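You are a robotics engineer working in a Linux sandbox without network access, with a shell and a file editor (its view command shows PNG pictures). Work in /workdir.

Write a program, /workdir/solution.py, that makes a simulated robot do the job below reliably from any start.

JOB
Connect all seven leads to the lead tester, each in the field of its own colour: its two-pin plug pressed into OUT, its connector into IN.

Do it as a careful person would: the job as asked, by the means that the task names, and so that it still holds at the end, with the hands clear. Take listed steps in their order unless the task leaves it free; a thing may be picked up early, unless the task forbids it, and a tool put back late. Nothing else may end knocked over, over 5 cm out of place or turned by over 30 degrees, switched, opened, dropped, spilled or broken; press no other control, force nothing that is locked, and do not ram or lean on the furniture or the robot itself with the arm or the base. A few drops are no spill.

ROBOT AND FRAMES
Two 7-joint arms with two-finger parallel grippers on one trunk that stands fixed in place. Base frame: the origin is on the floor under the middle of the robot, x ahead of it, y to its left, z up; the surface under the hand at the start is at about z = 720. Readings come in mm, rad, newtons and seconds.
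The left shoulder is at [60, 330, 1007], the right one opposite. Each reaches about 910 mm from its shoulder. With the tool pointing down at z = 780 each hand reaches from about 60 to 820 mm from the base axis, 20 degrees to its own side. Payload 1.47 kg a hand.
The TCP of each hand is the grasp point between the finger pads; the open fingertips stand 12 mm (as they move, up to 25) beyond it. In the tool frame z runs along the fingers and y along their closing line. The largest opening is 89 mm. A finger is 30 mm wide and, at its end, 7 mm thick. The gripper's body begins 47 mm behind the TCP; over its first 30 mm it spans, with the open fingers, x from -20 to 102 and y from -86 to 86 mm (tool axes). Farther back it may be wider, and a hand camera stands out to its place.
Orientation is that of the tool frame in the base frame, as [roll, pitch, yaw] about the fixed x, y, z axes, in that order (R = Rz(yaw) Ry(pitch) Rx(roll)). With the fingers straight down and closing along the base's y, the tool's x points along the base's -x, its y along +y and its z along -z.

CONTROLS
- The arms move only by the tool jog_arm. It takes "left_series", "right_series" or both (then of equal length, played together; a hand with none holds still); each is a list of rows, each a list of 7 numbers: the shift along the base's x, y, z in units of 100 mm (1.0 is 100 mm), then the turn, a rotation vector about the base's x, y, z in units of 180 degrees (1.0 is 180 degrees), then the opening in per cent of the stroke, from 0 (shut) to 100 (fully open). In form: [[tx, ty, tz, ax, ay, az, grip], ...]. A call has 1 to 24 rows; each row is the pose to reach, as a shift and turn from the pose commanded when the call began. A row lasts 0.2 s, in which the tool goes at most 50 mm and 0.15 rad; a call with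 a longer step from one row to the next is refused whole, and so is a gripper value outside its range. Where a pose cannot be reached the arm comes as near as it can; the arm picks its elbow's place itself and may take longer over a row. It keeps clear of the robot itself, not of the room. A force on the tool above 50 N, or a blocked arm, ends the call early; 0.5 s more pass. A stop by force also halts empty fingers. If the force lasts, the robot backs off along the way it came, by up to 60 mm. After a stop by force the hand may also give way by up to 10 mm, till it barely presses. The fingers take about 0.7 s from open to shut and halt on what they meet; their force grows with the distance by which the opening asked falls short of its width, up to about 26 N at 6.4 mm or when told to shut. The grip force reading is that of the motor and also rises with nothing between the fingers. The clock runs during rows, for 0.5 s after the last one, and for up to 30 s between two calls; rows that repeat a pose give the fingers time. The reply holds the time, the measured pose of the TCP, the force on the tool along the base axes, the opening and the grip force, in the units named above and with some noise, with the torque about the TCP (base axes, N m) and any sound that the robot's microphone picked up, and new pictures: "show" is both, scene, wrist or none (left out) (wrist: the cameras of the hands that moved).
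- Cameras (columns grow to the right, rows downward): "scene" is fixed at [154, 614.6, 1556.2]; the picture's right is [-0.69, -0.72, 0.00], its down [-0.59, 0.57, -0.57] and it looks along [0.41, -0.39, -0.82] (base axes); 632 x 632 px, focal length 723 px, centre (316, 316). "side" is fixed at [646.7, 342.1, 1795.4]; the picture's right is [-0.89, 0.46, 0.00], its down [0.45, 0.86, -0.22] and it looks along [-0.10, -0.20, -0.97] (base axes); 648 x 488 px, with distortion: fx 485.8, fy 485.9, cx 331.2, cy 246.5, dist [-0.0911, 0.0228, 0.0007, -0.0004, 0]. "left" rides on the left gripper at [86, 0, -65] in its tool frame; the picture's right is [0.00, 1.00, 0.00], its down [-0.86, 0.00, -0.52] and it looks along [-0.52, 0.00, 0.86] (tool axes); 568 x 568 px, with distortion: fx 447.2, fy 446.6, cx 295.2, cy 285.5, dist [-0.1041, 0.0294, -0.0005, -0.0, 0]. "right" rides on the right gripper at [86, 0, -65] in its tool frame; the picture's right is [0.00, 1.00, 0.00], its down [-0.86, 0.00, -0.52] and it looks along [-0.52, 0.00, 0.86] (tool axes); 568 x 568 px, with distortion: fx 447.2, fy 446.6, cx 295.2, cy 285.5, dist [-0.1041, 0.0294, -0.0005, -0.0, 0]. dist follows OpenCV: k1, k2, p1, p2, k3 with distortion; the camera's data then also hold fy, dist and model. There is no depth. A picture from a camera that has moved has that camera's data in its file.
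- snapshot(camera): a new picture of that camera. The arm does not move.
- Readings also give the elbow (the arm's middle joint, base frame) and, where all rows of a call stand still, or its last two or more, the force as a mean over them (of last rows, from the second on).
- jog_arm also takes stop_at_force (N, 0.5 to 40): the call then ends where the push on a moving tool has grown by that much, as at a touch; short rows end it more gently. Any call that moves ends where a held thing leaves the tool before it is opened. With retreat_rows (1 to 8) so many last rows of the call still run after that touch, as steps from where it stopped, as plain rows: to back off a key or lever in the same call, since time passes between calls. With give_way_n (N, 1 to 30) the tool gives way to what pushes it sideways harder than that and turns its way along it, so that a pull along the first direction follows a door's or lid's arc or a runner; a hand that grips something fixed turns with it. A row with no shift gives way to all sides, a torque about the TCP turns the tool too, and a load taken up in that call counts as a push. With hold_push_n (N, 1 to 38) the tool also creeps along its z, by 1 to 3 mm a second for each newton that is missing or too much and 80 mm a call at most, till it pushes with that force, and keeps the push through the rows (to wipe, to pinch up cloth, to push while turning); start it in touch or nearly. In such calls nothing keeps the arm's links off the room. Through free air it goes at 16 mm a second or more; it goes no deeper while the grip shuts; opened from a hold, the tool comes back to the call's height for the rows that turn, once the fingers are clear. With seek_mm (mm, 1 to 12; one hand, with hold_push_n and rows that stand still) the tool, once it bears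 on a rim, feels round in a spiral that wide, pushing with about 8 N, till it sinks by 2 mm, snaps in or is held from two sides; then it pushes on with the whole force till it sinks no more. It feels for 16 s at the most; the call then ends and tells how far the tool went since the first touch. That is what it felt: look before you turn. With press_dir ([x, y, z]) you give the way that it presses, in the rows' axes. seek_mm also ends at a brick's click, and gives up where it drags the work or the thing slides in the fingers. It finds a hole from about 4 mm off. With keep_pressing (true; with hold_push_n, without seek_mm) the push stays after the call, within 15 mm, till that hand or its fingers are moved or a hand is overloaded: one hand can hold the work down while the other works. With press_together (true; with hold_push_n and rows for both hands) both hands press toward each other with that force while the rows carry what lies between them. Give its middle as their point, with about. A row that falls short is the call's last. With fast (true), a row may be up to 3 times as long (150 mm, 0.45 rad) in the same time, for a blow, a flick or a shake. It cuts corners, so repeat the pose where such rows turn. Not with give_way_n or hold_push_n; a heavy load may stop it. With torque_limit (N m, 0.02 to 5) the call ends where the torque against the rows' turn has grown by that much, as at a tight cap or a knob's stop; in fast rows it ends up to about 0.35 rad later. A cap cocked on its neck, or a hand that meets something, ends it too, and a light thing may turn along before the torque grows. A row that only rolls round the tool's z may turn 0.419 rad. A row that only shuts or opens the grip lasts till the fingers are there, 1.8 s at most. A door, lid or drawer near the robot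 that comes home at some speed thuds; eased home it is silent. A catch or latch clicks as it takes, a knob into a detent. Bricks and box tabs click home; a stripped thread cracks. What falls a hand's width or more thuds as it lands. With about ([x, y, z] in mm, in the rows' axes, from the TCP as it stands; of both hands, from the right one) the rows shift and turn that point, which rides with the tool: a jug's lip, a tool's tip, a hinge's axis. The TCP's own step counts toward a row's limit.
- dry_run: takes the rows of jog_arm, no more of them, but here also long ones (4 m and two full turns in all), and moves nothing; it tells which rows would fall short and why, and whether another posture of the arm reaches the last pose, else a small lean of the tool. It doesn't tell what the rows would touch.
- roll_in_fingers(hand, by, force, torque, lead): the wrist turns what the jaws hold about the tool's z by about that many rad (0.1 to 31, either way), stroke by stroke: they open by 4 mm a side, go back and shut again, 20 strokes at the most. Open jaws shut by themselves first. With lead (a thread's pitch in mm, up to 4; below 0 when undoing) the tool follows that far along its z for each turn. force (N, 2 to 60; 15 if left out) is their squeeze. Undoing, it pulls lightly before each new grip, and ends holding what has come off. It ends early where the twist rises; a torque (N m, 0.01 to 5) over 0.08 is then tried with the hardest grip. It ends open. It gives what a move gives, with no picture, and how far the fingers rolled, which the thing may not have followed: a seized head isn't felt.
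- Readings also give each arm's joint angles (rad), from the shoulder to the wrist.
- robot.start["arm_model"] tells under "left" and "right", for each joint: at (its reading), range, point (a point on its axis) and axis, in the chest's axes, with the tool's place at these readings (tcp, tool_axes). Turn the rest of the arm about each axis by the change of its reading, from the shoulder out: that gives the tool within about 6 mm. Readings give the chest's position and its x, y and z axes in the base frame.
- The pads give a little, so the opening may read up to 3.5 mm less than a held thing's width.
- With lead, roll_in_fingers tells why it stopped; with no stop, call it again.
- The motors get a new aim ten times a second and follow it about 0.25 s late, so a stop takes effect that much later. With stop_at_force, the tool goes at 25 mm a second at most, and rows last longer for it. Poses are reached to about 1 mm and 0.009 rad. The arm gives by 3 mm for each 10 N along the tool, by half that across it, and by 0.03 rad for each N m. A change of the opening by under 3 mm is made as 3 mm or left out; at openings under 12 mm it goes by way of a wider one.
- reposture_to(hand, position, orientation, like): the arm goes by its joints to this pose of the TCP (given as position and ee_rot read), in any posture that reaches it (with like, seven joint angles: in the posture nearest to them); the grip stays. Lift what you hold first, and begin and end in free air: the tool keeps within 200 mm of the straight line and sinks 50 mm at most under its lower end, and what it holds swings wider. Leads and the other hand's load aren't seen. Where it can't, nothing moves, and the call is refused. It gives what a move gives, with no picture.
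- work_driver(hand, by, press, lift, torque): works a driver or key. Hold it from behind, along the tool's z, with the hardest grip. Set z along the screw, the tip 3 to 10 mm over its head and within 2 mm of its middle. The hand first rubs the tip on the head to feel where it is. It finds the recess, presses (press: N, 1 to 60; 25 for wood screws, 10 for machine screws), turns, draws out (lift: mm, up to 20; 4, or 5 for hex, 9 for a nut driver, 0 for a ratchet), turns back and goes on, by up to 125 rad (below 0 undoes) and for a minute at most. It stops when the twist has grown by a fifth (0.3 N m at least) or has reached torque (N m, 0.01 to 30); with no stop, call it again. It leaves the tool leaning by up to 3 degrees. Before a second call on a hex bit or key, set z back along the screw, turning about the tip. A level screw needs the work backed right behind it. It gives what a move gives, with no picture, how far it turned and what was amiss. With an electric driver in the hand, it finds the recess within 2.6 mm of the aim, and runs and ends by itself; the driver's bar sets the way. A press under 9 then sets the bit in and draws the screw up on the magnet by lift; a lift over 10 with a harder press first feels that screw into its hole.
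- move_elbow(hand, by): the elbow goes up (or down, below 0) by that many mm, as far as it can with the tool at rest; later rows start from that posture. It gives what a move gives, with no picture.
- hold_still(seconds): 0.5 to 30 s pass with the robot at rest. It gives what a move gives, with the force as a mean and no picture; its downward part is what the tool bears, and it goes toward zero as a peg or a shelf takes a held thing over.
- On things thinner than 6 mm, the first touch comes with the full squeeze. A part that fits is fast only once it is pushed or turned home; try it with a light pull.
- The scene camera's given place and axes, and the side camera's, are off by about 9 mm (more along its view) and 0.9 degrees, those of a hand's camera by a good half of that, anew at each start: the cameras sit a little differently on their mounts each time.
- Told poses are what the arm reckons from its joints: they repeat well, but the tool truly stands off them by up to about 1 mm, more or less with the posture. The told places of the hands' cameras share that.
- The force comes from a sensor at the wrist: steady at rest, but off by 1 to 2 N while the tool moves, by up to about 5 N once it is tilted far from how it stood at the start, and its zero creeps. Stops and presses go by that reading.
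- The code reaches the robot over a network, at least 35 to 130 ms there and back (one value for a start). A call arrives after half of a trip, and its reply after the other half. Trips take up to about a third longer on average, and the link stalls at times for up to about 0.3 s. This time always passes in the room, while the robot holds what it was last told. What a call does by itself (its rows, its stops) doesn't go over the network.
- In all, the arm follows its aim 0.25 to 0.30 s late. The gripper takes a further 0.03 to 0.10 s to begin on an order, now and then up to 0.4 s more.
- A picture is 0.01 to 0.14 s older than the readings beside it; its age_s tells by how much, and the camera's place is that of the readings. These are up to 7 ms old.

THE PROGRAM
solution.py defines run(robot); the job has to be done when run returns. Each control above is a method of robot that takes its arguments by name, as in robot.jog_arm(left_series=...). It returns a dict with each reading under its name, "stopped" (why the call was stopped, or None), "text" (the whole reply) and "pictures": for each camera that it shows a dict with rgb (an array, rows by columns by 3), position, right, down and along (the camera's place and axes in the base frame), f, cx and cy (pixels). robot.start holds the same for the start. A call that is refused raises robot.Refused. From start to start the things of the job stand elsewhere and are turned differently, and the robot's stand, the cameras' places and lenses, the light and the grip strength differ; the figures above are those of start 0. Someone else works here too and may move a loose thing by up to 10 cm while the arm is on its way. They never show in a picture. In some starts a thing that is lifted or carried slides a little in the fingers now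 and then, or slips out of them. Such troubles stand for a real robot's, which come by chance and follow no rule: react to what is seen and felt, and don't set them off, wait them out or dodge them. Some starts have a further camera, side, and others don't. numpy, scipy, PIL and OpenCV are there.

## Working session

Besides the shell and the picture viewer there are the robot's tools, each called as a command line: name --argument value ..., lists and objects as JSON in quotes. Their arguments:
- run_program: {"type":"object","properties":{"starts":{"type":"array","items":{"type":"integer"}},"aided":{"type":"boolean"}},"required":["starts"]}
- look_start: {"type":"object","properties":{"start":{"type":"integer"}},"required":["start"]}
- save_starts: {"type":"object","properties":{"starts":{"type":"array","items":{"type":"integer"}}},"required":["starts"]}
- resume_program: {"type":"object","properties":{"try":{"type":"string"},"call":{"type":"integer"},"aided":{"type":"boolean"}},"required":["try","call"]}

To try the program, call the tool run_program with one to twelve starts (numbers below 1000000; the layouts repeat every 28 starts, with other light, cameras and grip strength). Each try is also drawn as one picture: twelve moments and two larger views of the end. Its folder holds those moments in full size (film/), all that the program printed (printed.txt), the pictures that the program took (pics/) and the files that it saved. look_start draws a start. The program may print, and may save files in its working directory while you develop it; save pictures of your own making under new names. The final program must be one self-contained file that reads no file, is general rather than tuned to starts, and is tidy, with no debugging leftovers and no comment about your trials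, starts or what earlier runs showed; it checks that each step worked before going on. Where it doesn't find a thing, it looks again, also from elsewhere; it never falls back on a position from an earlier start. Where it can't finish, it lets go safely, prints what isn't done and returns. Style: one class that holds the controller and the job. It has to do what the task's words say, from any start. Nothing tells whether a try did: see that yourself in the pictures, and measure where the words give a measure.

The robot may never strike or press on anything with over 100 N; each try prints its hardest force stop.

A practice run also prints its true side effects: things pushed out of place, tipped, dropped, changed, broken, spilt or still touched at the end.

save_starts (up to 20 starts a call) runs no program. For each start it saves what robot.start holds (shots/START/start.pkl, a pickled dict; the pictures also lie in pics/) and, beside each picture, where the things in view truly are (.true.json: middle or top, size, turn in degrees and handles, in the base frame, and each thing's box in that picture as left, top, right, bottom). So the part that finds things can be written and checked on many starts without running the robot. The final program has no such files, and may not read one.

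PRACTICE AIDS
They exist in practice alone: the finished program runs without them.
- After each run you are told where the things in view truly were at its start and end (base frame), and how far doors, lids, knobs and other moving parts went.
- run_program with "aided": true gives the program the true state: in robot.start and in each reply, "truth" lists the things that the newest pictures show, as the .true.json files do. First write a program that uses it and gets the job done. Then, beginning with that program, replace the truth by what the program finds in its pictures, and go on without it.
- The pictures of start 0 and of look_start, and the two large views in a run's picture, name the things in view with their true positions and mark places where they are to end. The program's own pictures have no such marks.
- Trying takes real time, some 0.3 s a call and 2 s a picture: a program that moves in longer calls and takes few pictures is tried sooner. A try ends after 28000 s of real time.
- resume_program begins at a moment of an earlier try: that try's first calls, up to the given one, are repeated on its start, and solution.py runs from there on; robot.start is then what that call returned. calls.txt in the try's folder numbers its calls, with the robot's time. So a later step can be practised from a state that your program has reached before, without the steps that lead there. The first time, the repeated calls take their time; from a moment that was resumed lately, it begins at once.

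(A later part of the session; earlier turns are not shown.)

```bash
cd /workdir; wc -l src/*.py; cat src/a_geom.py src/a_hand.py src/c_arm.py
```

```text
  146 src/a_geom.py
   68 src/a_hand.py
  147 src/b_tester.py
  170 src/c_arm.py
   54 src/d_parts.py
  257 src/e_see.py
   53 src/f_room.py
   90 src/g_grips.py
  836 src/h_job.py
 1821 total
import functools
import itertools

import numpy as np
import cv2
from scipy.optimize import least_squares
from scipy.spatial import cKDTree
from scipy.spatial.transform import Rotation

X, Y, Z = np.eye(3)
HANDS = ('left', 'right')
SIDE = {'left': 1, 'right': -1}
OPEN = 88.9
DOWN = np.diag([-1.0, 1.0, -1.0])
TABLE = 720.0


# ---------------------------------------------------------------- geometry
# A pose is a 4 x 4 matrix in mm.

def turn(vector):
    return cv2.Rodrigues(np.asarray(vector, float))[0]


def turn_vector(matrix):
    return Rotation.from_matrix(matrix[:3, :3]).as_rotvec()


def pose(position=(0, 0, 0), axes=np.eye(3)):
    out = np.eye(4)
    out[:3, :3], out[:3, 3] = axes, position
    return out


def inverse(T):
    return pose(-T[:3, :3].T @ T[:3, 3], T[:3, :3].T)


def apply(T, points):
    return np.asarray(points, float) @ T[:3, :3].T + T[:3, 3]


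def shifted(T, by):
    return pose(T[:3, 3] + by, T[:3, :3])


def small_move(six):
    return pose(six[:3], turn(six[3:6]))


def flat_pose(x, y, z, yaw):
    return pose((x, y, z), turn(Z * yaw))


def yaw_of(T):
    return np.arctan2(T[1, 0], T[0, 0])


def unit(vector):
    return vector / max(np.linalg.norm(vector), 1e-9)


def distance(A, B):
    """How far two poses are apart: mm and rad."""
    return np.linalg.norm(A[:3, 3] - B[:3, 3]), np.linalg.norm(turn_vector(A @ inverse(B)))


def is_near(A, B, mm, rad):
    return bool((np.array(distance(A, B)) < (mm, rad)).all())


# ---------------------------------------------------------------- cameras
# A view is a dict: a hand camera's picture freed of distortion, the camera's pose as told and as calibrated,
# and the mask of the pixels that are blind (outside the picture or on the fingers).

SIZE, FOCUS = 640, 447.0
LENS = np.array([[FOCUS, 0, SIZE / 2], [0, FOCUS, SIZE / 2], [0, 0, 1]])
RAYS = (np.stack([*np.meshgrid(np.arange(SIZE), np.arange(SIZE)), np.ones((SIZE, SIZE))], -1)
        @ np.linalg.inv(LENS).T).astype(np.float32)
CAMERA = np.array([86.0, 0.0, -65.0])


def make_view(picture, hand, tool, gap, mount):
    u, _, vt = np.linalg.svd(np.array([picture[k] for k in ('right', 'down', 'along')], float).T)
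    lens = np.array([[picture['f'], 0, picture['cx']], [0, picture.get('fy', picture['f']), picture['cy']], [0, 0, 1]])
    places = cv2.initUndistortRectifyMap(lens, np.array(picture.get('dist', np.zeros(5)), float), None, LENS,
                                         (SIZE, SIZE), cv2.CV_32FC2)[0]
    rgb = np.ascontiguousarray(picture['rgb'])
    view = {'rgb': cv2.remap(rgb, places, None, cv2.INTER_CUBIC, borderMode=cv2.BORDER_REPLICATE),
            'outside': ((places < 1) | (places > np.array(rgb.shape[1::-1]) - 2)).any(-1),
            'told': pose(picture['position'], u @ vt), 'hand': hand, 'tool': tool, 'gap': gap}
    return mounted(view, mount)


def mounted(view, mount):
    """Sets the camera's pose, and what follows from it, for a correction of its mount."""
    view['pose'] = view['told'] @ mount
    fingers = covered(view, *(apply(view['tool'], block) for block in finger_blocks(view['gap'])))
    view['blind'] = cv2.dilate(fingers, np.ones((11, 11), np.uint8)) | view['outside']
    view['blind'][[0, -1]] = view['blind'][:, [0, -1]] = 1
    return view


def project(camera, points):
    q = apply(inverse(camera), points)
    return np.clip(q[..., :2] / np.maximum(q[..., 2:], 5.0), -9, 9) * FOCUS + SIZE / 2


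def covered(view, *bodies):
    """Mask of the pixels that show these convex bodies (each a set of points in the base frame)."""
    mask = np.zeros((SIZE, SIZE), np.uint8)
    for points in bodies:
        cv2.fillConvexPoly(mask, cv2.convexHull(np.round(project(view['pose'], points)).astype(np.int32)), 1)
    return mask


def open_sight(view, pixels):
    return sample(view['blind'], pixels) == 0


def sample(image, pixels):
    pixels = pixels.astype(np.float32)
    return cv2.remap(image, pixels[..., 0], pixels[..., 1], cv2.INTER_LINEAR, borderMode=cv2.BORDER_REPLICATE)


def grid(x0, x1, y0, y1, step):
    """Points of a plane's patch; rows run along x and columns along y."""
    x, y = np.meshgrid(np.arange(x0, x1 + step / 2, step), np.arange(y0, y1 + step / 2, step), indexing='ij')
    return np.stack([x, y, np.zeros_like(x)], -1)


def box_points(half_x, half_y, z0, z1, step):
    """A list of points that fill a box."""
    return (grid(-half_x, half_x, -half_y, half_y, step)[:, :, None] + Z * np.arange(z0, z1 + 1, step)[:, None]).reshape(-1, 3)


def peak(score):
    """Place (row, column; between the cells) and height of a map's maximum."""
    at = np.array(np.unravel_index(np.argmax(score), score.shape))
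    fine = at.astype(float)
    for axis, step in enumerate(np.eye(2, dtype=int)):
        if 0 < at[axis] < score.shape[axis] - 1:
            a, b, c = score[tuple(at - step)], score[tuple(at)], score[tuple(at + step)]
            fine[axis] += 0.5 * (a - c) / min(a - 2 * b + c, -1e-9)
    return fine, float(score[tuple(at)])


# ---------------------------------------------------------------- the hand

def other(hand):
    return HANDS[1 - HANDS.index(hand)]


def tip_length(gap):
    """How far the fingertips stand beyond the TCP at an opening."""
    return 12.0 + np.sqrt(55.0 ** 2 - (gap / 2 - 9.0) ** 2) - 42.0


def box_corners(x0, x1, y0, y1, z0, z1):
    return np.array([(x, y, z) for x in (x0, x1) for y in (y0, y1) for z in (z0, z1)], float)


def finger_blocks(gap):
    """Convex blocks (tool frame) that hold the fingers and their links."""
    tip, half = tip_length(gap), gap / 2
    blocks = [box_corners(-15, 15, half, half + 7, tip - 45, tip),
              box_corners(-13, 13, half, half + 14, tip - 50, tip - 14),
              np.vstack([box_corners(-14, 14, half, half + 22, tip - 50, tip - 36),
                         box_corners(-14, 14, half, half + 42, tip - 66, tip - 56)])]
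    return blocks + [block * (1, -1, 1) for block in blocks]


def box_edges(x0, x1, y0, y1, z0, z1, step):
    """Points along the edges of a box."""
    corners = box_corners(x0, x1, y0, y1, z0, z1)
    return np.unique(np.vstack([np.linspace(a, b, int(np.abs(a - b).max() / step) + 2)
                                for a in corners for b in corners if (a < b).sum() == 1 and (a == b).sum() == 2]), axis=0)


@functools.lru_cache(None)
def hand_balls(gap):
    """Balls (x, y, z, radius; tool frame) that outline the hand at an opening, with a margin."""
    tip, half = tip_length(gap), gap / 2
    finger = [(box_edges(-15, 15, half, half + 7, tip - 14, tip, 11), 0),
              (box_edges(-13, 13, half, half + 14, tip - 36, tip - 14, 14), 1),
              (box_edges(-14, 14, half + 10, half + 22, tip - 48, tip - 36, 30), 2),
              (box_edges(-14, 14, 30, 53 + 0.75 * half + 4, tip - 72, tip - 58, 20), 3)]
    pieces = finger + [(points * (1, -1, 1), radius) for points, radius in finger] + [
        (box_edges(-20, 20, -52, 52, -75, -47, 22), 4), (box_edges(-38, 38, -45, 45, -185, -85, 35), 5),
        (box_edges(-55, -30, -25, 25, -118, -78, 26), 4), (box_edges(66, 108, -16, 16, -100, -60, 22), 6)]
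    return np.vstack([np.c_[points, np.full(len(points), radius)] for points, radius in pieces])


def hand_at(tool, gap):
    balls = hand_balls(round(gap))
    return np.c_[apply(tool, balls[:, :3]), balls[:, 3]]


def lowest(balls):
    return (balls[:, 2] - balls[:, 3]).min()


def facing(heading, lean=0.0):
    """Tool axes with the camera on the side of a heading and the fingers leaning that way."""
    return turn(Z * (heading - np.pi)) @ DOWN @ turn(Y * lean)


def looking_at(place, direction, reach, heading):
    """Tool pose whose camera sees a place along a direction, from reach mm away and clear of the fingers."""
    line = np.array([-np.sin(0.38), 0.0, np.cos(0.38)])
    axes = facing(heading)
    axis = np.cross(axes @ line, direction)
    axes = turn(unit(axis) * np.arcsin(np.linalg.norm(axis))) @ axes
    return pose(place - direction * reach - axes @ CAMERA, axes)

# ---------------------------------------------------------------- the arms
# The same joint angles give mirrored postures of the two arms.

PARKED = np.array([-0.55, -1.05, 0.0, 2.35, 0.0, 1.8, -2.0])
SWIVELS = [np.array([0.4 + 0.8 * k, 0.3, -k, 1.7, 0.3 * k, 1.2, -2.0]) for k in (0.0, 0.6, -0.6, 1.2, -1.2)]
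LEANING = [np.array([0.4 + 0.8 * k, 0.45, -k, 2.2, -k, -0.3, -2.4]) for k in (0.6, 1.0, 0.2, -0.6)]
TRAVEL_HEIGHT = TABLE + 280
GENTLE = (16.0, 0.09)


def arm_chain(start, hand):
    """The arm's joints and tool in the base frame, at the joint readings 'at'."""
    model = start['arm_model'][hand]
    chest = pose(start['chest position'], np.array(start['chest axes'], float).T)
    axes = np.array([unit(chest[:3, :3] @ a) for a in np.array(model['axis'], float)])
    cross = np.array([np.cross(np.eye(3), a) for a in axes])
    return {'at': np.array(model['at']), 'range': np.array(model['range']), 'axes': axes,
            'cross': cross, 'square': cross @ cross, 'points': apply(chest, model['point']),
            'tool': chest @ pose(model['tcp'], np.array(model['tool_axes'], float).T)}


def arm_at(chain, joints):
    """Tool pose, and a point on and the direction of each joint's axis."""
    change = (joints - chain['at'])[:, None, None]
    turns = np.eye(3) + np.sin(change) * chain['cross'] + (1 - np.cos(change)) * chain['square']
    R, t, points, axes = np.eye(3), np.zeros(3), [], []
    for point, axis, own in zip(chain['points'], chain['axes'], turns):
        points.append(R @ point + t)
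        axes.append(R @ axis)
        R = R @ own
        t = points[-1] - R @ point
    return pose(t, R) @ chain['tool'], np.array(points), np.array(axes)


def follow(chain, joints, goal):
    """Joints after the arm has followed its aim to a nearby pose, the tool's pose, and the joints' places and axes."""
    low, high = chain['range'].T
    at, points, axes = arm_at(chain, joints)
    for _ in range(3):
        error = np.append((goal[:3, 3] - at[:3, 3]) / 1000, cv2.Rodrigues(goal[:3, :3] @ at[:3, :3].T)[0])
        if error @ error < 1e-7:
            break
        lever = (at[:3, 3] - points) / 1000
        jacobian = np.hstack([axes[:, [1, 2, 0]] * lever[:, [2, 0, 1]] - axes[:, [2, 0, 1]] * lever[:, [1, 2, 0]], axes]).T
        for _ in range(2):
            change = jacobian.T @ np.linalg.solve(jacobian @ jacobian.T + 2e-4 * np.eye(6), error)
            beyond = (joints + change < low) | (joints + change > high)
            if not beyond.any():
                break
            jacobian = jacobian * ~beyond
        joints = np.clip(joints + change, low, high)
        at, points, axes = arm_at(chain, joints)
    return joints, at, (points, axes)


def step_count(start, target, step, swing):
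    return int(np.ceil(max(*np.divide(distance(start, target), (step, swing)), 0.5)))


def between(start, target, share):
    return pose(start[:3, 3] + (target - start)[:3, 3] * share, turn(turn_vector(target @ inverse(start)) * share) @ start[:3, :3])


def steps(start, targets, step=45.0, swing=0.14):
    """Poses along straight lines from the start through the targets, at most step mm and swing rad apart."""
    return [at[0] for at in joint_steps([start], [[target] for target in targets], step, swing)]


def joint_steps(starts, stages, step=45.0, swing=0.14):
    """The same for tools that move together; each stage has a target for each of them."""
    path = []
    for targets in stages:
        count = max(step_count(*ends, step, swing) for ends in zip(starts, targets))
        path += [[between(*ends, k / count) for ends in zip(starts, targets)] for k in range(1, count + 1)]
        starts = targets
    return path


def link_balls(points, axes):
    """Balls (x, y, z, radius) that hold the arm's links, from the places and axes of its joints."""
    wrist = points[4]
    forearm, knuckle = wrist + axes[4] * ((points[3] - wrist) @ axes[4]), points[6] + axes[6] * ((wrist - points[6]) @ axes[6])
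    places = [np.linspace(points[0], points[2], 5), np.linspace(forearm, wrist, 7), np.linspace(knuckle, points[6], 3)]
    places += [middle + np.outer((-1, 1), axis) * 50 for middle, axis in
               ((points[2], axes[3]), (points[3], axes[3]), (forearm, axes[3]), (wrist, axes[5] * 0.8))]
    return np.c_[np.vstack(places), [65] * 5 + [55] * 7 + [50] * 3 + [58] * 6 + [52] * 2]


def arm_blocks(chain, joints, gap):
    """Blocks round an arm and its hand."""
    tool, points, axes = arm_at(chain, joints)
    half = 58 + 0.4 * gap
    return [block(tool, -20, 20, -gap / 2 - 25, gap / 2 + 25, -47, 27), block(tool, -55, 112, -half, half, -190, -40),
            *(block(pose(ball[:3]), *np.tile((-0.9 * ball[3], 0.9 * ball[3]), 3)) for ball in link_balls(points, axes))]


def posture_near(chain, joints, goal):
    """Joints that put the tool at a pose, found from a starting posture; None where that fails."""
    endless = dict(chain, range=chain['range'] * np.array([1, 1, 1, 1, 1, 1, 9])[:, None])
    at = arm_at(chain, joints)[0]
    for aim in steps(at, [goal], 150, 0.4) + [goal]:
        joints, at, _ = follow(endless, joints, aim)
    joints = np.append(joints[:6], (joints[6] + np.pi) % (2 * np.pi) - np.pi)
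    return joints if has_arrived(chain, joints, at, goal) else None


def gliding(chain, joints, target, gap, obstacles):
    """Small steps of the joints to a posture, with the tool on a straight line; None where that fails or would touch."""
    start, goal, postures = arm_at(chain, joints)[0], arm_at(chain, target)[0], []
    count = int(max(np.abs(target - joints).max() / 0.35, distance(start, goal)[0] / 60)) + 1
    for done in range(count):
        before, aim = joints, between(start, goal, (done + 1) / count)
        joints, at, links = follow(chain, joints + (target - joints) / (count - done), aim)
        if (not is_near(at, aim, 15, 0.15) or np.abs(joints - before).max() > 0.6
                or clearance(np.vstack([hand_at(at, gap), link_balls(*links)]), obstacles) < 0):
            return None
        postures.append(joints)
    return postures


def has_arrived(chain, joints, at, goal):
    """Is the tool at its goal, with some travel left in every joint and a bend in the elbow?"""
    low, high = chain['range'].T
    return (np.abs(at - goal)[:3].max() < 1.5 and np.abs(at - goal)[:3, :3].max() < 0.01
            and (joints > low + 0.05).all() and (joints < high - 0.05).all() and joints[3] > 0.65)


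def rehearse(chain, joints, legs):
    """The joints after some legs, each (targets, opening, obstacles); None where the arm can't follow or would touch."""
    at = arm_at(chain, joints)[0]
    for targets, gap, obstacles in legs:
        for goal in steps(at, targets):
            before, most = joints, 0.1 + np.dot(distance(at, goal), (1 / 120, 2.5))
            joints, at, links = follow(chain, joints, goal)
            if (not has_arrived(chain, joints, at, goal) or np.abs(joints - before).max() > min(most, 0.5)
                    or clearance(np.vstack([hand_at(goal, gap), link_balls(*links)]), obstacles) < 0):
                return None
    return joints


def rehearse_together(chains, joints, gaps, stages, obstacles):
    """The same for both arms at once, which also have to keep clear of each other."""
    joints = list(joints)
    for goals in joint_steps([arm_at(*arm)[0] for arm in zip(chains, joints)], stages, *GENTLE):
        for k in (0, 1):
            others = packed(obstacles + arm_blocks(chains[1 - k], joints[1 - k], gaps[1 - k]))
            joints[k] = rehearse(chains[k], joints[k], [([goals[k]], gaps[k], others)])
            if joints[k] is None:
                return None
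    return joints


def raised(chain, tool, gap):
    """The pose over a tool pose from which the hand can travel above everything on the table."""
    return in_reach(chain, shifted(tool, Z * max(TRAVEL_HEIGHT - lowest(hand_at(tool, gap)), 0)))


def stretch(chain, tool):
    """The distance from the shoulder to the wrist that a tool pose needs."""
    x, y, z = apply(inverse(tool), chain['points'][0])
    return np.hypot(np.hypot(x, y) - 76, z + 247)


def in_reach(chain, tool):
    """A pose, drawn toward the shoulder as far as the arm's length asks."""
    inward = unit((chain['points'][0] - tool[:3, 3]) * (1, 1, 0))
    while stretch(chain, tool) > 625:
        tool = shifted(tool, 10 * inward)
    return tool
```

```bash
cd /workdir; cat src/g_grips.py src/f_room.py
```

```text
# ---------------------------------------------------------------- grips and routes
# A grip is the tool's pose in the part's frame. The fingers slant in from the cord's end of a part, so that the hand
# clears the table where the part lies and the tester where it stands upright.

FINGER_FRONT = {'plug': 7.0, 'connector': 8.5}
SEATED = {'plug': 10.0, 'connector': 12.0}
HANGING = TABLE + 440
# Where the connector may wait while the plug goes in: beyond and beside OUT (mm). The first place is for the field at
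# the right end alone, whose slack would otherwise fall on the leads that lie there.
WAITING_PLACES = ((90, 230), (-30, 230), (-90, 230), (-140, 200), (-190, 160), (-220, 100))
# Tries at a socket: how widely to feel for it, and along which places (mm) to push cords off it first.
TRIES = ((4, ()), (5, ((0, 72), (0, -13), (0, 0), (16, 0), (-16, 0))), (7, ((-30, 0), (36, 0), (0, 0), (0, 20), (0, -13))),
         (11, ((16, 72), (16, -13), (-16, -13), (-16, 20))))
AIR_SLANTS = {'plug': (48, 55, 62), 'connector': (45, 36, 55, 30, 24, 65)}
# The heading at which a hand has its camera toward the robot and a little toward the other hand.
INWARD = {'left': -2.85, 'right': 2.85}
# Kinds of grip, the best first. In degrees: the slant, the hand's place round the part (0: over its broad face),
# and the hand's turn about its own axis (0: the camera is on the tip's side).
SEATING_GRIPS = {'plug': [(60, 0, 0), (52, 0, 0), (47, 0, 0)],
                 'connector': [(45, 0, 0), (55, 0, 0), (36, 0, 0), (65, 0, 0), (28, 0, 0)]}
LIFTING_GRIPS = [(slant, round_part, spin) for round_part in (0, 90) for slant, spin in
                ((0, 0), (0, 180), (20, 0), (-20, 180), (40, 0), (20, 180), (-20, 0), (58, 0), (40, 180))]


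def is_backward(grip):
    """Is the camera on the cord's side?"""
    return bool(grip[0, 0] < 0)


def bearing(tool):
    """The heading in which the fingers point."""
    return np.arctan2(tool[1, 2], tool[0, 2])


def mate_of(end):
    return end[0], 'connector' if end[1] == 'plug' else 'plug'


def slanted_grip(slant, front, depth, gap):
    """Fingers at a slant to the part; they end at x = front, and their lowest corners lie at z = depth."""
    x, z = X * np.cos(slant) + Z * np.sin(slant), X * np.sin(slant) - Z * np.cos(slant)
    end = X * (front - 15 * x[0]) + Z * (depth + 15 * abs(x[2]))
    return pose(end - tip_length(gap) * z, np.c_[x, np.cross(z, x), z])


def rolled(part, degrees):
    return part @ pose(axes=turn(X * np.radians(degrees)))


def spun(frame, degrees):
    return frame @ pose(axes=turn(Z * np.radians(degrees)))


def upright(tester, colour, kind, height):
    """The pose of a part that stands over its socket at a height, its upper face toward the robot."""
    return tester @ pose(socket_place(colour, kind) + Z * height, np.c_[-Z, -Y, -X])


def part_block(kind, part):
    return block(part, -30, TIP[kind], -WIDTH[kind] / 2, WIDTH[kind] / 2, -LYING[kind], LYING[kind])


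def room_for_fingers(pick, width, obstacles):
    return min(clearance(hand_at(pick, gap), obstacles) for gap in (width, width + 14))


def way_in(pick, reach):
    """The pose from which the open fingers come down round a part."""
    return shifted(pick, unit(Z - pick[:3, 1] * pick[2, 1]) * reach)


def turning_route(places, first, last, long_way):
    """Poses through places, with the fingers down and the camera's heading going evenly from first to last."""
    change = (last - first + np.pi) % (2 * np.pi) - np.pi
    change -= long_way * np.sign(change) * 2 * np.pi
    places = even_points(np.array(places), 80)
    return [pose(place, facing(first + change * share)) for place, share in zip(places, np.linspace(0, 1, len(places)))]


def orbit(tool, pivot, angle, way):
    """Poses of a tool that swings round the upright line through a pivot, while this shifts along a way."""
    return [pose(pivot + way * share, turn(Z * angle * share)) @ pose(-pivot) @ tool
            for share in np.linspace(0, 1, int(abs(angle) / 0.5) + 2)[1:]]


def unwound(hand, heading):
    """A heading as an angle within the stretch that the wrist can turn through in front of the robot."""
    return SIDE[hand] * ((SIDE[hand] * heading - 2.2) % (2 * np.pi) - 2 * np.pi + 2.2)


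# ---------------------------------------------------------------- the room
# An obstacle is a block: (pose of its middle, half sizes).

def block(frame, x0, x1, y0, y1, z0, z1):
    low, high = np.array([(x0, y0, z0), (x1, y1, z1)], float)
    return frame @ pose((low + high) / 2), (high - low) / 2


def packed(blocks):
    return np.array([inverse(frame)[:3] for frame, _ in blocks]), np.array([half for _, half in blocks])


def clearance(balls, obstacles):
    """The least distance between balls and packed blocks; below 0 where they cut."""
    frames, halves = obstacles
    beyond = np.abs(frames[:, :, :3] @ balls[:, :3].T + frames[:, :, 3:]) - halves[..., None]
    return (np.sqrt((np.maximum(beyond, 0) ** 2).sum(1)) + np.minimum(beyond.max(1), 0) - balls[:, 3]).min()


def walls(left):
    """The table, the wall on its left, the shelf over its far side and the robot's mast."""
    return [block(np.eye(4), *sides) for sides in (
        (-200, 1500, -1500, 1500, 0, TABLE), (-500, 1500, left, 1500, 0, 2500),
        (700, 1500, -1500, 1500, 1340, 2500), (-200, -20, -70, 70, 0, 1800))]


def map_table(views, tester, parts, step=5.0):
    """The table's near edge, its left edge, and blocks round the other things that stand on it."""
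    plane = grid(100, 1150, -800, 900, step) + Z * TABLE
    bare, seen = np.zeros((2,) + plane.shape[:2], bool)
    for view in views:
        pixels = project(view['pose'], plane)
        shown = open_sight(view, pixels) & (sample(view['depth'], pixels) > 9000)
        bare |= shown & (sample(view['bare'].astype(np.uint8), pixels) > 0)
        seen |= shown
    _, pieces, stats, _ = cv2.connectedComponentsWithStats(cv2.erode(bare.astype(np.uint8), np.ones((3, 3))), connectivity=4)
    x, y = plane[pieces == 1 + np.argmax(stats[1:, 4])][:, :2].T
    near, far, left = np.percentile(x, 0.2), np.percentile(x, 99.8), np.percentile(y[x > 350], 99.7)
    rest = seen & ~bare & (plane[..., 0] > near + 20) & (plane[..., 0] < far - 20) & (plane[..., 1] < left - 20)
    local = apply(inverse(tester), plane)
    rest &= (np.abs(local[..., 0] + 24) > 90) | (np.abs(local[..., 1]) > TESTER_END + 30)
    for part in parts:
        rest &= np.linalg.norm(plane - part[:3, 3], axis=-1) > 45
    rest = cv2.morphologyEx(rest.astype(np.uint8), cv2.MORPH_OPEN, np.ones((4, 4)))
    things = []
    for outline in cv2.findContours(rest, cv2.RETR_EXTERNAL, cv2.CHAIN_APPROX_SIMPLE)[0]:
        points = plane[outline[:, 0, 1], outline[:, 0, 0], :2].astype(np.float32)
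        middle, sides, degrees = cv2.minAreaRect(points)
        a, b = np.array(sides) / 2 + 8
        things.append(block(flat_pose(*middle, TABLE, np.radians(degrees)), -a, a, -b, b, 0, min(20 + 1.4 * min(a, b), 220)))
    return near, left, things
```

```bash
cd /workdir; sed -n 1,430p src/h_job.py
```

```text
# ---------------------------------------------------------------- the job
# One hand lifts a lead by an end and the other takes the end that hangs down. The plug goes in, then the connector.
# The fields are done from right to left, and each cord's slack is left on the side that is done.

class Setback(Exception):
    """A step didn't work."""


class LeadJob:
    def __init__(self, robot):
        self.robot, self.now = robot, robot.start
        self.chains = {hand: arm_chain(robot.start, hand) for hand in HANDS}
        self.openings = {hand: OPEN for hand in HANDS}
        self.mounts = {hand: np.eye(4) for hand in HANDS}
        self.whites = {}
        self.tester, self.tester_known = None, False
        self.room = walls(560)
        self.loose = {}
        self.guesses = {}
        self.recent = {}
        self.held = {}
        self.failed_picks = []
        self.seated = set()

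    # ------------------------------------------------------------ controls

    def tool(self, hand):
        return pose(self.now[hand + '_position'], Rotation.from_euler('xyz', self.now[hand + '_ee_rot']).as_matrix())

    def joints(self, hand):
        return np.array(self.now[hand + '_joint angles'])

    def gap(self, hand):
        return self.now[hand + '_finger_gap']

    def drive(self, hands, stages, step=45.0, swing=0.14, rest=0, **options):
        """Takes tools along straight lines through stages of targets; returns why they were stopped, or None."""
        path = joint_steps([self.tool(hand) for hand in hands], stages, step, swing)
        path += path[-1:] * rest
        for first in range(0, len(path), 22):
            series = {}
            for hand, goals in zip(hands, zip(*path[first:first + 22])):
                start = self.tool(hand)
                series[hand + '_series'] = np.array([[*(goal - start)[:3, 3] / 100, *turn_vector(goal @ inverse(start)) / np.pi,
                                                      100 * self.openings[hand] / OPEN] for goal in goals]).tolist()
            self.now = self.robot.jog_arm(**series, **options)
            if self.now['stopped']:
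                return self.now['stopped']
        return None

    def move(self, hand, *targets, opening=None, **options):
        if opening is not None:
            self.openings[hand] = opening
        return self.drive([hand], [[target] for target in targets or [self.tool(hand)]], **options)

    def go(self, hand, *targets, **options):
        stopped = self.move(hand, *targets, **options)
        if stopped:
            raise Setback(stopped)

    def reposture(self, hand, goal, joints):
        try:
            self.now = self.robot.reposture_to(hand=hand, position=goal[:3, 3].tolist(), like=joints.tolist(),
                                               orientation=Rotation.from_matrix(goal[:3, :3]).as_euler('xyz').tolist())
        except self.robot.Refused:
            return False
        return not self.now['stopped']

    def picture(self, hand):
        return self.robot.snapshot(camera=hand)['pictures'][hand]

    def look(self, hand):
        view = make_view(self.picture(hand), hand, self.tool(hand), self.gap(hand), self.mounts[hand])
        return classify(view, self.tester, self.whites[hand]) if self.whites else view

    # ------------------------------------------------------------ getting about

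    def parked(self, hand):
        return arm_at(self.chains[hand], PARKED)[0]

    def solids(self, hand, without=None):
        """Blocks round all that this hand may not touch."""
        blocks = list(self.room)
        if hand:
            mate = other(hand)
            blocks += arm_blocks(self.chains[mate], *((self.joints(mate), 28) if mate in self.held else (PARKED, OPEN)))
        if self.tester is not None:
            blocks.append(block(self.tester, TESTER_NEAR - 3, TESTER_FAR + 3, -TESTER_END - 3, TESTER_END + 3, -TESTER_HEIGHT, 0))
        blocks += [part_block(end[1], part) for end, part in self.loose.items() if end != without]
        return blocks + [part_block(end[1], upright(self.tester, *end, SEATED[end[1]])) for end in self.seated if end != without]

    def cords(self):
        """Blocks round the room that cords may take up."""
        blocks = [block(np.eye(4), 180, 1500, -1500, 1500, 0, TABLE + 70)]
        for colour in {colour for colour, _ in self.seated}:
            blocks.append(block(self.tester @ pose(socket_place(colour, 'plug')), -110, 70, -90, 70, 0, 150))
        for hand in self.held:
            blocks.append(block(self.tool(hand), -80, -10, -60, 60, 0, 350))
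        return blocks

    def ways(self, hand, goal, legs):
        """Ways of the empty hand to a pose from which the legs can be run.

        Each is (targets, posture): the posture, if any, is taken by the joints at the second target."""
        chain, gap, solids = self.chains[hand], self.openings[hand], self.solids(hand)
        near, wide = packed(solids), packed(solids + self.cords())
        up, over = raised(chain, self.tool(hand), gap), raised(chain, goal, gap)
        for way in ([([goal], gap, wide)], [([up], gap, near), ([over], gap, wide), ([goal], gap, near)]):
            joints = rehearse(chain, self.joints(hand), way)
            if joints is not None and abs(joints[2]) < 0.7 and rehearse(chain, joints, legs) is not None:
                yield [targets[0] for targets, _, _ in way], None
        for swivel in SWIVELS:
            posture = posture_near(chain, swivel, over)
            if posture is not None and rehearse(chain, posture, [([over, goal], gap, near)] + legs) is not None:
                yield [up, over, goal], posture

    def visit(self, hand, goal, legs=()):
        """Brings the empty hand to a pose from which the legs can be run; False where there is no way."""
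        for targets, posture in self.ways(hand, goal, list(legs)):
            self.park(other(hand))
            if posture is not None:
                self.rise(hand)
                if not self.reposture(hand, targets[1], posture):
                    self.park(hand)
                    if not self.reposture(hand, targets[1], posture):
                        continue
            self.go(hand, *(targets if posture is None else [goal]))
            return True
        return False

    def glide(self, hand, target):
        """Takes an arm to a posture by its joints, with the tool on a straight line; False where it can't."""
        chain = self.chains[hand]
        postures = gliding(chain, self.joints(hand), target, self.gap(hand), packed(self.solids(hand)))
        return bool(postures) and all(self.reposture(hand, arm_at(chain, posture)[0], posture) for posture in postures)

    def run_any(self, hand, routes, step=45.0, swing=0.14, beyond=(), **options):
        """Runs the first of some routes that the arm can follow without touching anything; False if there is none.

        The arm must be able to go on through the poses beyond. If need be, it takes another posture on the first leg."""
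        chain, solids, routes = self.chains[hand], packed(self.solids(hand)), list(routes)
        for seed, route in itertools.product([None] + SWIVELS + LEANING, routes):
            joints = self.joints(hand) if seed is None else posture_near(chain, seed, route[0])
            if joints is None:
                continue
            legs = [(steps(arm_at(chain, joints)[0], [*route, *beyond], step, swing), self.gap(hand), solids)]
            if rehearse(chain, joints, legs) is not None and (seed is None or self.glide(hand, joints)):
                self.go(hand, *route, step=step, swing=swing, **options)
                return True
        return False

    def run_together(self, stages):
        """Moves both hands through stages, each a target for each hand, if the arms can."""
        stages = [[stage[hand] for hand in HANDS] for stage in stages]
        if not rehearse_together([self.chains[hand] for hand in HANDS], [self.joints(hand) for hand in HANDS], (28, 28),
                                 stages, self.solids(None)):
            return False
        stopped = self.drive(HANDS, stages, *GENTLE, stop_at_force=12)
        if stopped:
            raise Setback(stopped)
        return True

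    def rise(self, hand):
        up = raised(self.chains[hand], self.tool(hand), self.openings[hand])
        if distance(up, self.tool(hand))[0] > 8:
            self.go(hand, up)

    def straighten(self, hand):
        """Raises the elbow over the line from the shoulder to the wrist; the tool keeps its pose."""
        target = posture_near(self.chains[hand], SWIVELS[0], self.tool(hand))
        if target is not None and np.abs(target - self.joints(hand)).max() > 0.35:
            self.glide(hand, target)

    def is_out(self, hand):
        return distance(self.parked(hand), self.tool(hand))[0] > 15

    def park(self, hand):
        if self.is_out(hand) and hand not in self.held:
            self.rise(hand)
            if not self.reposture(hand, self.parked(hand), PARKED):
                self.go(hand, self.parked(hand))

    def handy(self, place):
        """The hand to look at a place with: the one that is out already, if it is not too far."""
        return min(HANDS, key=lambda hand: np.linalg.norm(place - self.chains[hand]['points'][0]) - 150 * self.is_out(hand))

    def view_of(self, hand, place, direction, reach):
        """A view of a place along a direction, or None where the hand can't take one."""
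        heading = yaw_of(self.tool(hand))
        for change in np.radians((0, 35, -35, 70, -70, 110, -110, 180)):
            goal = looking_at(place, unit(np.array(direction, float)), reach, heading + change)
            if any(posture is None for _, posture in itertools.islice(self.ways(hand, goal, []), 1)):
                self.visit(hand, goal)
                return self.look(hand)
        goal = looking_at(place, unit(np.array(direction, float)), reach, np.pi + SIDE[hand] * 0.7)
        return self.look(hand) if self.visit(hand, goal) else None

    # ------------------------------------------------------------ taking stock

    def survey(self):
        views = []
        for hand in HANDS:
            for x, y, lean in ((380, 300, 0), (520, 290, -0.17), (520, 60, -0.17), (370, 60, 0)):
                place = (x, SIDE[hand] * y + (40 if y < 100 else 0), 1060)
                if self.visit(hand, pose(place, facing(np.pi + SIDE[hand] * 0.44, lean))):
                    views.append(self.look(hand))
        return views

    def take_stock(self):
        views = self.survey()
        self.tester, match = find_tester(views)
        if match < 0.3:
            raise Setback('the tester is not in sight')
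        close = []
        for hand in HANDS[::-1]:
            place = apply(self.tester, (-28, SIDE[hand] * 70, 0))
            for heading, lean, reach in ((10, 0, 260), (10, -35, 200), (60, 25, 200), (100, 50, 190)):
                axes = facing(np.pi + SIDE[hand] * np.radians(heading), np.radians(lean))
                if self.visit(hand, pose(place - axes @ (CAMERA + reach * np.array([-0.34, 0, 0.94])), axes)):
                    close.append(self.look(hand))
        for reach in (14.0, 5.0):
            tracks = [(view, track_tester(view, self.tester, reach)) for view in views + close]
            self.tester, self.mounts = calibrate([(view, *track[1:]) for view, track in tracks if track], self.tester)
            for view in views + close:
                mounted(view, self.mounts[view['hand']])
        self.whites = {hand: np.median([white for view in views + close if view['hand'] == hand
                                        for white in panel_white(view, self.tester)], axis=0) for hand in HANDS}
        views = [classify(view, self.tester, self.whites[view['hand']]) for view in views]
        for colour in FIELDS:
            self.find_lead(views, colour)
        _, left, things = map_table(views, self.tester, self.loose.values())
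        self.room = walls(left) + things
        self.tester_known = True

    def find_lead(self, views, colour):
        """Notes where the ends of a lead lie flat on the table."""
        plane = grid(240, 980, -520, 680, 4).reshape(-1, 3) + Z * (TABLE + 8)
        known = []
        for end in self.free_ends(colour):
            sights = [sight(view, colour, known) for view in views]
            fits = [fit_part(sights, end[1], place, 'lying') for place in lumps(sights, plane, 4)]
            best = max(fits, key=lambda fit: fit['likeness'], default=None)
            self.loose.pop(end, None)
            if best and best['likeness'] > 0.3:
                self.loose[end], self.guesses[colour] = best['pose'], best['pose'][:3, 3]
                known.append((end[1], best['pose']))

    # ------------------------------------------------------------ finding a lead

    def free_ends(self, colour):
        return [(colour, kind) for kind in PIECES if (colour, kind) not in self.seated]

    def held_part(self, hand):
        return self.tool(hand) @ inverse(self.held[hand]['grip'])

    def sights(self, views, colour, known=(), hanging=False):
        """What views show of a lead's plastic, less the ends that are known, seated or held."""
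        alike = [colour, *(() if hanging else KIN[colour])]
        known = [*known, *((end[1], upright(self.tester, *end, SEATED[end[1]])) for end in self.seated if end[0] in alike),
                 *((hold['end'][1], self.held_part(hand)) for hand, hold in self.held.items())]
        absent = [name for name in FIELDS if hanging or not self.free_ends(name)]
        return [sight(view, colour, known, absent) for view in views if view]

    def look_closely(self, colour, place):
        """Looks from two sides for a lead's ends at a place, and notes those that are there."""
        hand = other(*self.held) if self.held else self.handy(place)
        views = [self.view_of(hand, place, self.tester[:3, :3] @ (0.25, side * 0.45, -1), 280)
                 for side in (SIDE[hand], -SIDE[hand])]
        known, ends = [], set(self.free_ends(colour)) - {hold['end'] for hold in self.held.values()}
        while ends:
            fits = best_fits(self.sights(views, colour, known), [kind for _, kind in ends], box_points(90, 90, -40, 40, 4) + place, 3)
            if not fits or fits[0]['likeness'] < 0.35:
                break
            end = colour, fits[0]['kind']
            self.loose[end], self.recent[end] = fits[0]['pose'], views
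            known.append((end[1], fits[0]['pose']))
            ends.remove(end)

    def locate(self, colour):
        """Looks for a lead's free ends: where it was last, then all over the table."""
        guess, axes = self.guesses.get(colour, apply(self.tester, -180 * X)), self.tester[:3, :3]
        hand, ends = self.handy(guess), self.free_ends(colour)
        for everywhere in (False, True):
            if everywhere:
                views, room = self.survey(), box_points(370, 600, 8, 120, 7) + (610, 80, TABLE)
            else:
                views = [self.view_of(hand, guess + axes @ (0, side * 70, 0), axes @ (0.2, -side * 0.1, -1), 400)
                         for side in (-SIDE[hand], SIDE[hand])]
                room = box_points(260, 320, 8, 90, 6) + np.append(guess[:2], TABLE)
            visited = []
            for fit in best_fits(self.sights(views, colour), [kind for _, kind in ends], room, 4):
                place = fit['pose'][:3, 3]
                if not all(end in self.loose for end in ends) and all(np.linalg.norm(place - seen) > 60 for seen in visited):
                    self.look_closely(colour, place)
                    visited.append(place)
            if any(end in self.loose for end in ends):
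                return

    # ------------------------------------------------------------ planning how to take an end up

    def can_seat(self, hand, end, grip):
        return stretch(self.chains[hand], upright(self.tester, *end, SEATED[end[1]]) @ grip) < 638

    def air_holds(self, hand, end):
        """The holds from which a hand can seat an end that it takes where that stands or hangs; the best first."""
        kind = end[1]
        grips = [slanted_grip(np.radians(slant), FINGER_FRONT[kind], -LYING[kind] - 6, WIDTH[kind]) for slant in AIR_SLANTS[kind]]
        return [{'hand': hand, 'end': end, 'grip': grip, 'width': WIDTH[kind], 'seating': self.can_seat(hand, end, grip)}
                for grip in [grip for grip in grips if self.can_seat(hand, end, grip)] or grips]

    def role_cost(self, hand, end):
        """How ill it suits that this hand has this end, and the other hand the other end."""
        plug_hand = hand if end[1] == 'plug' else other(hand)
        return (40 * (not self.air_holds(plug_hand, (end[0], 'plug'))[0]['seating'])
                + 20 * (not self.air_holds(other(plug_hand), (end[0], 'connector'))[0]['seating'])
                + 14 * (plug_hand == 'right' and end[0] != FIELDS[-1]))

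    def may_keep(self, hold):
        """Can the lead be connected without changing hands?"""
        return mate_of(hold['end']) in self.seated or self.role_cost(hold['hand'], hold['end']) < 40

    def best_hand(self, end):
        return min(HANDS, key=lambda hand: self.role_cost(hand, end))

    def picks(self, end, seating):
        """Ways to take a loose end: so that it can be seated, or just so that it can be lifted."""
        kind, part, solids, found = end[1], self.loose[end], packed(self.solids(None, end)), []
        grips, rolls, skews, bite = ((SEATING_GRIPS[kind], (0,), (0,), 12) if seating else
                                     (LIFTING_GRIPS, (0, 8, -8, 15, -15), (0, 15, -15), 4))
        for (rank, (slant, round_part, spin)), roll, skew, face in itertools.product(enumerate(grips), rolls, skews, (0, 180)):
            width, half = (2 * LYING[kind], WIDTH[kind] / 2) if round_part else (WIDTH[kind], LYING[kind])
            askew = rolled(spun(rolled(part, face + round_part), skew), roll)
            for depth in np.arange(-half - 3, half - bite - width / 2 * np.sin(np.radians(abs(roll))), 1.0):
                grip = spun(slanted_grip(np.radians(slant), FINGER_FRONT[kind] + max(20 - abs(slant), 0) / 4, depth, width), spin)
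                pick, grip = askew @ grip, rolled(np.eye(4), round_part) @ grip
                hands = [hand for hand in HANDS if stretch(self.chains[hand], pick) < 642
                         and (not seating or self.can_seat(hand, end, grip))]
                if pick[2, 2] > -0.45 or not hands:
                    break
                if room_for_fingers(pick, width, solids) > 0.9:
                    cost = 0.4 * rank + abs(roll) / 6 + abs(skew) / 6 + (depth + half) / 3 + 6 * (not seating)
                    cost += 8 * sum(is_near(pick, failed, 15, 0.5) for failed in self.failed_picks)
                    found += [{'hand': hand, 'end': end, 'pick': pick, 'width': width, 'grip': grip, 'seating': seating,
                               'cost': cost + stretch(self.chains[hand], pick) / 300} for hand in hands]
                    break
        return sorted(found, key=lambda plan: plan['cost'])

    def in_front(self, y, height):
        """The place at some y and height in the free strip between the robot and the tester."""
        along = apply(inverse(self.tester), (450, y, 0))[1]
        return np.array([np.clip(apply(self.tester, (-185, along, 0))[0], 340, 430), y, TABLE + height])

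    def hanging_place(self, holder):
        return self.in_front(SIDE[holder] * 60, 85)

    def beside(self, hand, height):
        return pose(self.in_front(SIDE[hand] * 110, height), facing(INWARD[hand]))

    def hanging_routes(self, hand, start, last):
        """Routes that lift a lead by one end till it hangs free, and bring it round the seated leads to a last pose."""
        x, y, _ = apply(inverse(self.tester), start[:3, 3])
        places, taken = [start[:3, 3]], [socket_place(*end)[1] for end in self.seated]
        if taken and x > -150:
            beside = min(min(y, min(taken) - 150), max(y, max(taken) + 110), key=lambda beside: abs(beside - y))
            places = apply(self.tester, [(x, beside, 0), (-170, beside, 0)])
        places = [in_reach(self.chains[hand], pose(np.append(place[:2], HANGING), DOWN))[:3, 3] for place in [*places, last[:3, 3]]]
        return [[shifted(start, 50 * Z)] + turning_route(places, yaw_of(start), yaw_of(last), long_way) + [last]
                for long_way in (False, True)]

    def offering_routes(self, hold, start):
        """Routes after which the other end of a held lead hangs at the hanging place."""
        hand = hold['hand']
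        last = pose(self.hanging_place(hand) + (55, 0, 310), facing(INWARD[hand] * is_backward(hold['grip'])))
        return self.hanging_routes(hand, start, last)

    def free_rows(self, rows, offsets):
        """Some values of y in front of the tester, sorted by how free the table is at offsets from them."""
        taken = [apply(part, -back * X) for part in self.loose.values() for back in (0, 60, 120, 170)] + [1000 * X]
        return sorted(rows, key=lambda y: -min(90, *(
            np.linalg.norm(taken - self.in_front(y + offset, 0), axis=1).min() for offset in offsets)))

    def laying_poses(self, hold, rows, side, turns, nearer=0):
        """Tool poses that hold an end just over the table in front of the tester, its tip turned from one side."""
        grip = hold['grip']
        for level, y, away in itertools.product((1, 0), rows, turns):
            backward = is_backward(grip)
            axes = facing(yaw_of(self.tester) - side * away + np.pi * backward, level * np.arcsin(grip[0, 2]) * (1 - 2 * backward))
            yield pose(self.in_front(y, 25 - lowest(hand_at(pose(axes=axes), hold['width']))) - nearer * X, axes)

    def laying_routes(self, hold, start):
        """Routes that bring a held end just over the table, turned so that it is easily taken again."""
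        hand, end = hold['hand'], hold['end']
        side, rows = SIDE[self.best_hand(end)], [SIDE[hand] * 110, 0]
        if mate_of(end) in self.seated:
            side = SIDE[min(HANDS, key=lambda hand: (not self.air_holds(hand, end)[0]['seating'], hand == 'left'))]
            rows = apply(self.tester, socket_place(*end) - 130 * X)[1] + np.array([0, -50, 50])
        elif not (hand in self.held and mate_of(end) in self.loose):
            rows = self.free_rows((20, 80, -40, 140), side * np.array([-30, 60, 170]))[:3]
            for down in self.laying_poses(hold, rows, side, (1.57, 2.2, 3.0)):
                last = in_reach(self.chains[hand], pose(self.in_front(down[1, 3] + side * 170, 420), facing(yaw_of(down))))
                yield from (route + [down] for route in self.hanging_routes(hand, start, last))
        for down in self.laying_poses(hold, rows, side, (1.57, 2.2, 3.0)):
            yield [shifted(start, Z * max(TABLE + 130 - start[2, 3], 0)), shifted(down, 90 * Z), down]

    def completed(self, plan, routes):
        """The plan with one of the routes to follow the pick, if the arm can run it."""
        hand, width, over = plan['hand'], plan['width'], way_in(plan['pick'], 70)
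        solids = packed(self.solids(hand, plan['end']))
        approach = ([plan['pick']], width + 14, solids)
        for route in routes if any(self.ways(hand, over, [approach])) else ():
            legs = [approach, (route, width, solids)]
            if any(self.ways(hand, over, legs)):
                return dict(plan, route=route, legs=legs)
        return None

    def plan_lifting(self, colour):
        """A plan that offers a lead to the other hand, or else lays it out where that can be done; or None."""
        plans = [plan for end in self.free_ends(colour) if end in self.loose
                 for seating in (True, False) for plan in self.picks(end, seating)[:40]]
        for plan in sorted(plans, key=lambda plan: plan['cost'] + self.role_cost(plan['hand'], plan['end'])):
            routes = self.offering_routes if self.may_keep(plan) else self.laying_routes
            whole = self.completed(plan, itertools.islice(routes(plan, plan['pick']), 12))
            if whole:
                return whole
        return None

    def plan_seating(self, end):
        """A plan that takes a loose end so that it can be seated, where the other end is held or seated; or None."""
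```

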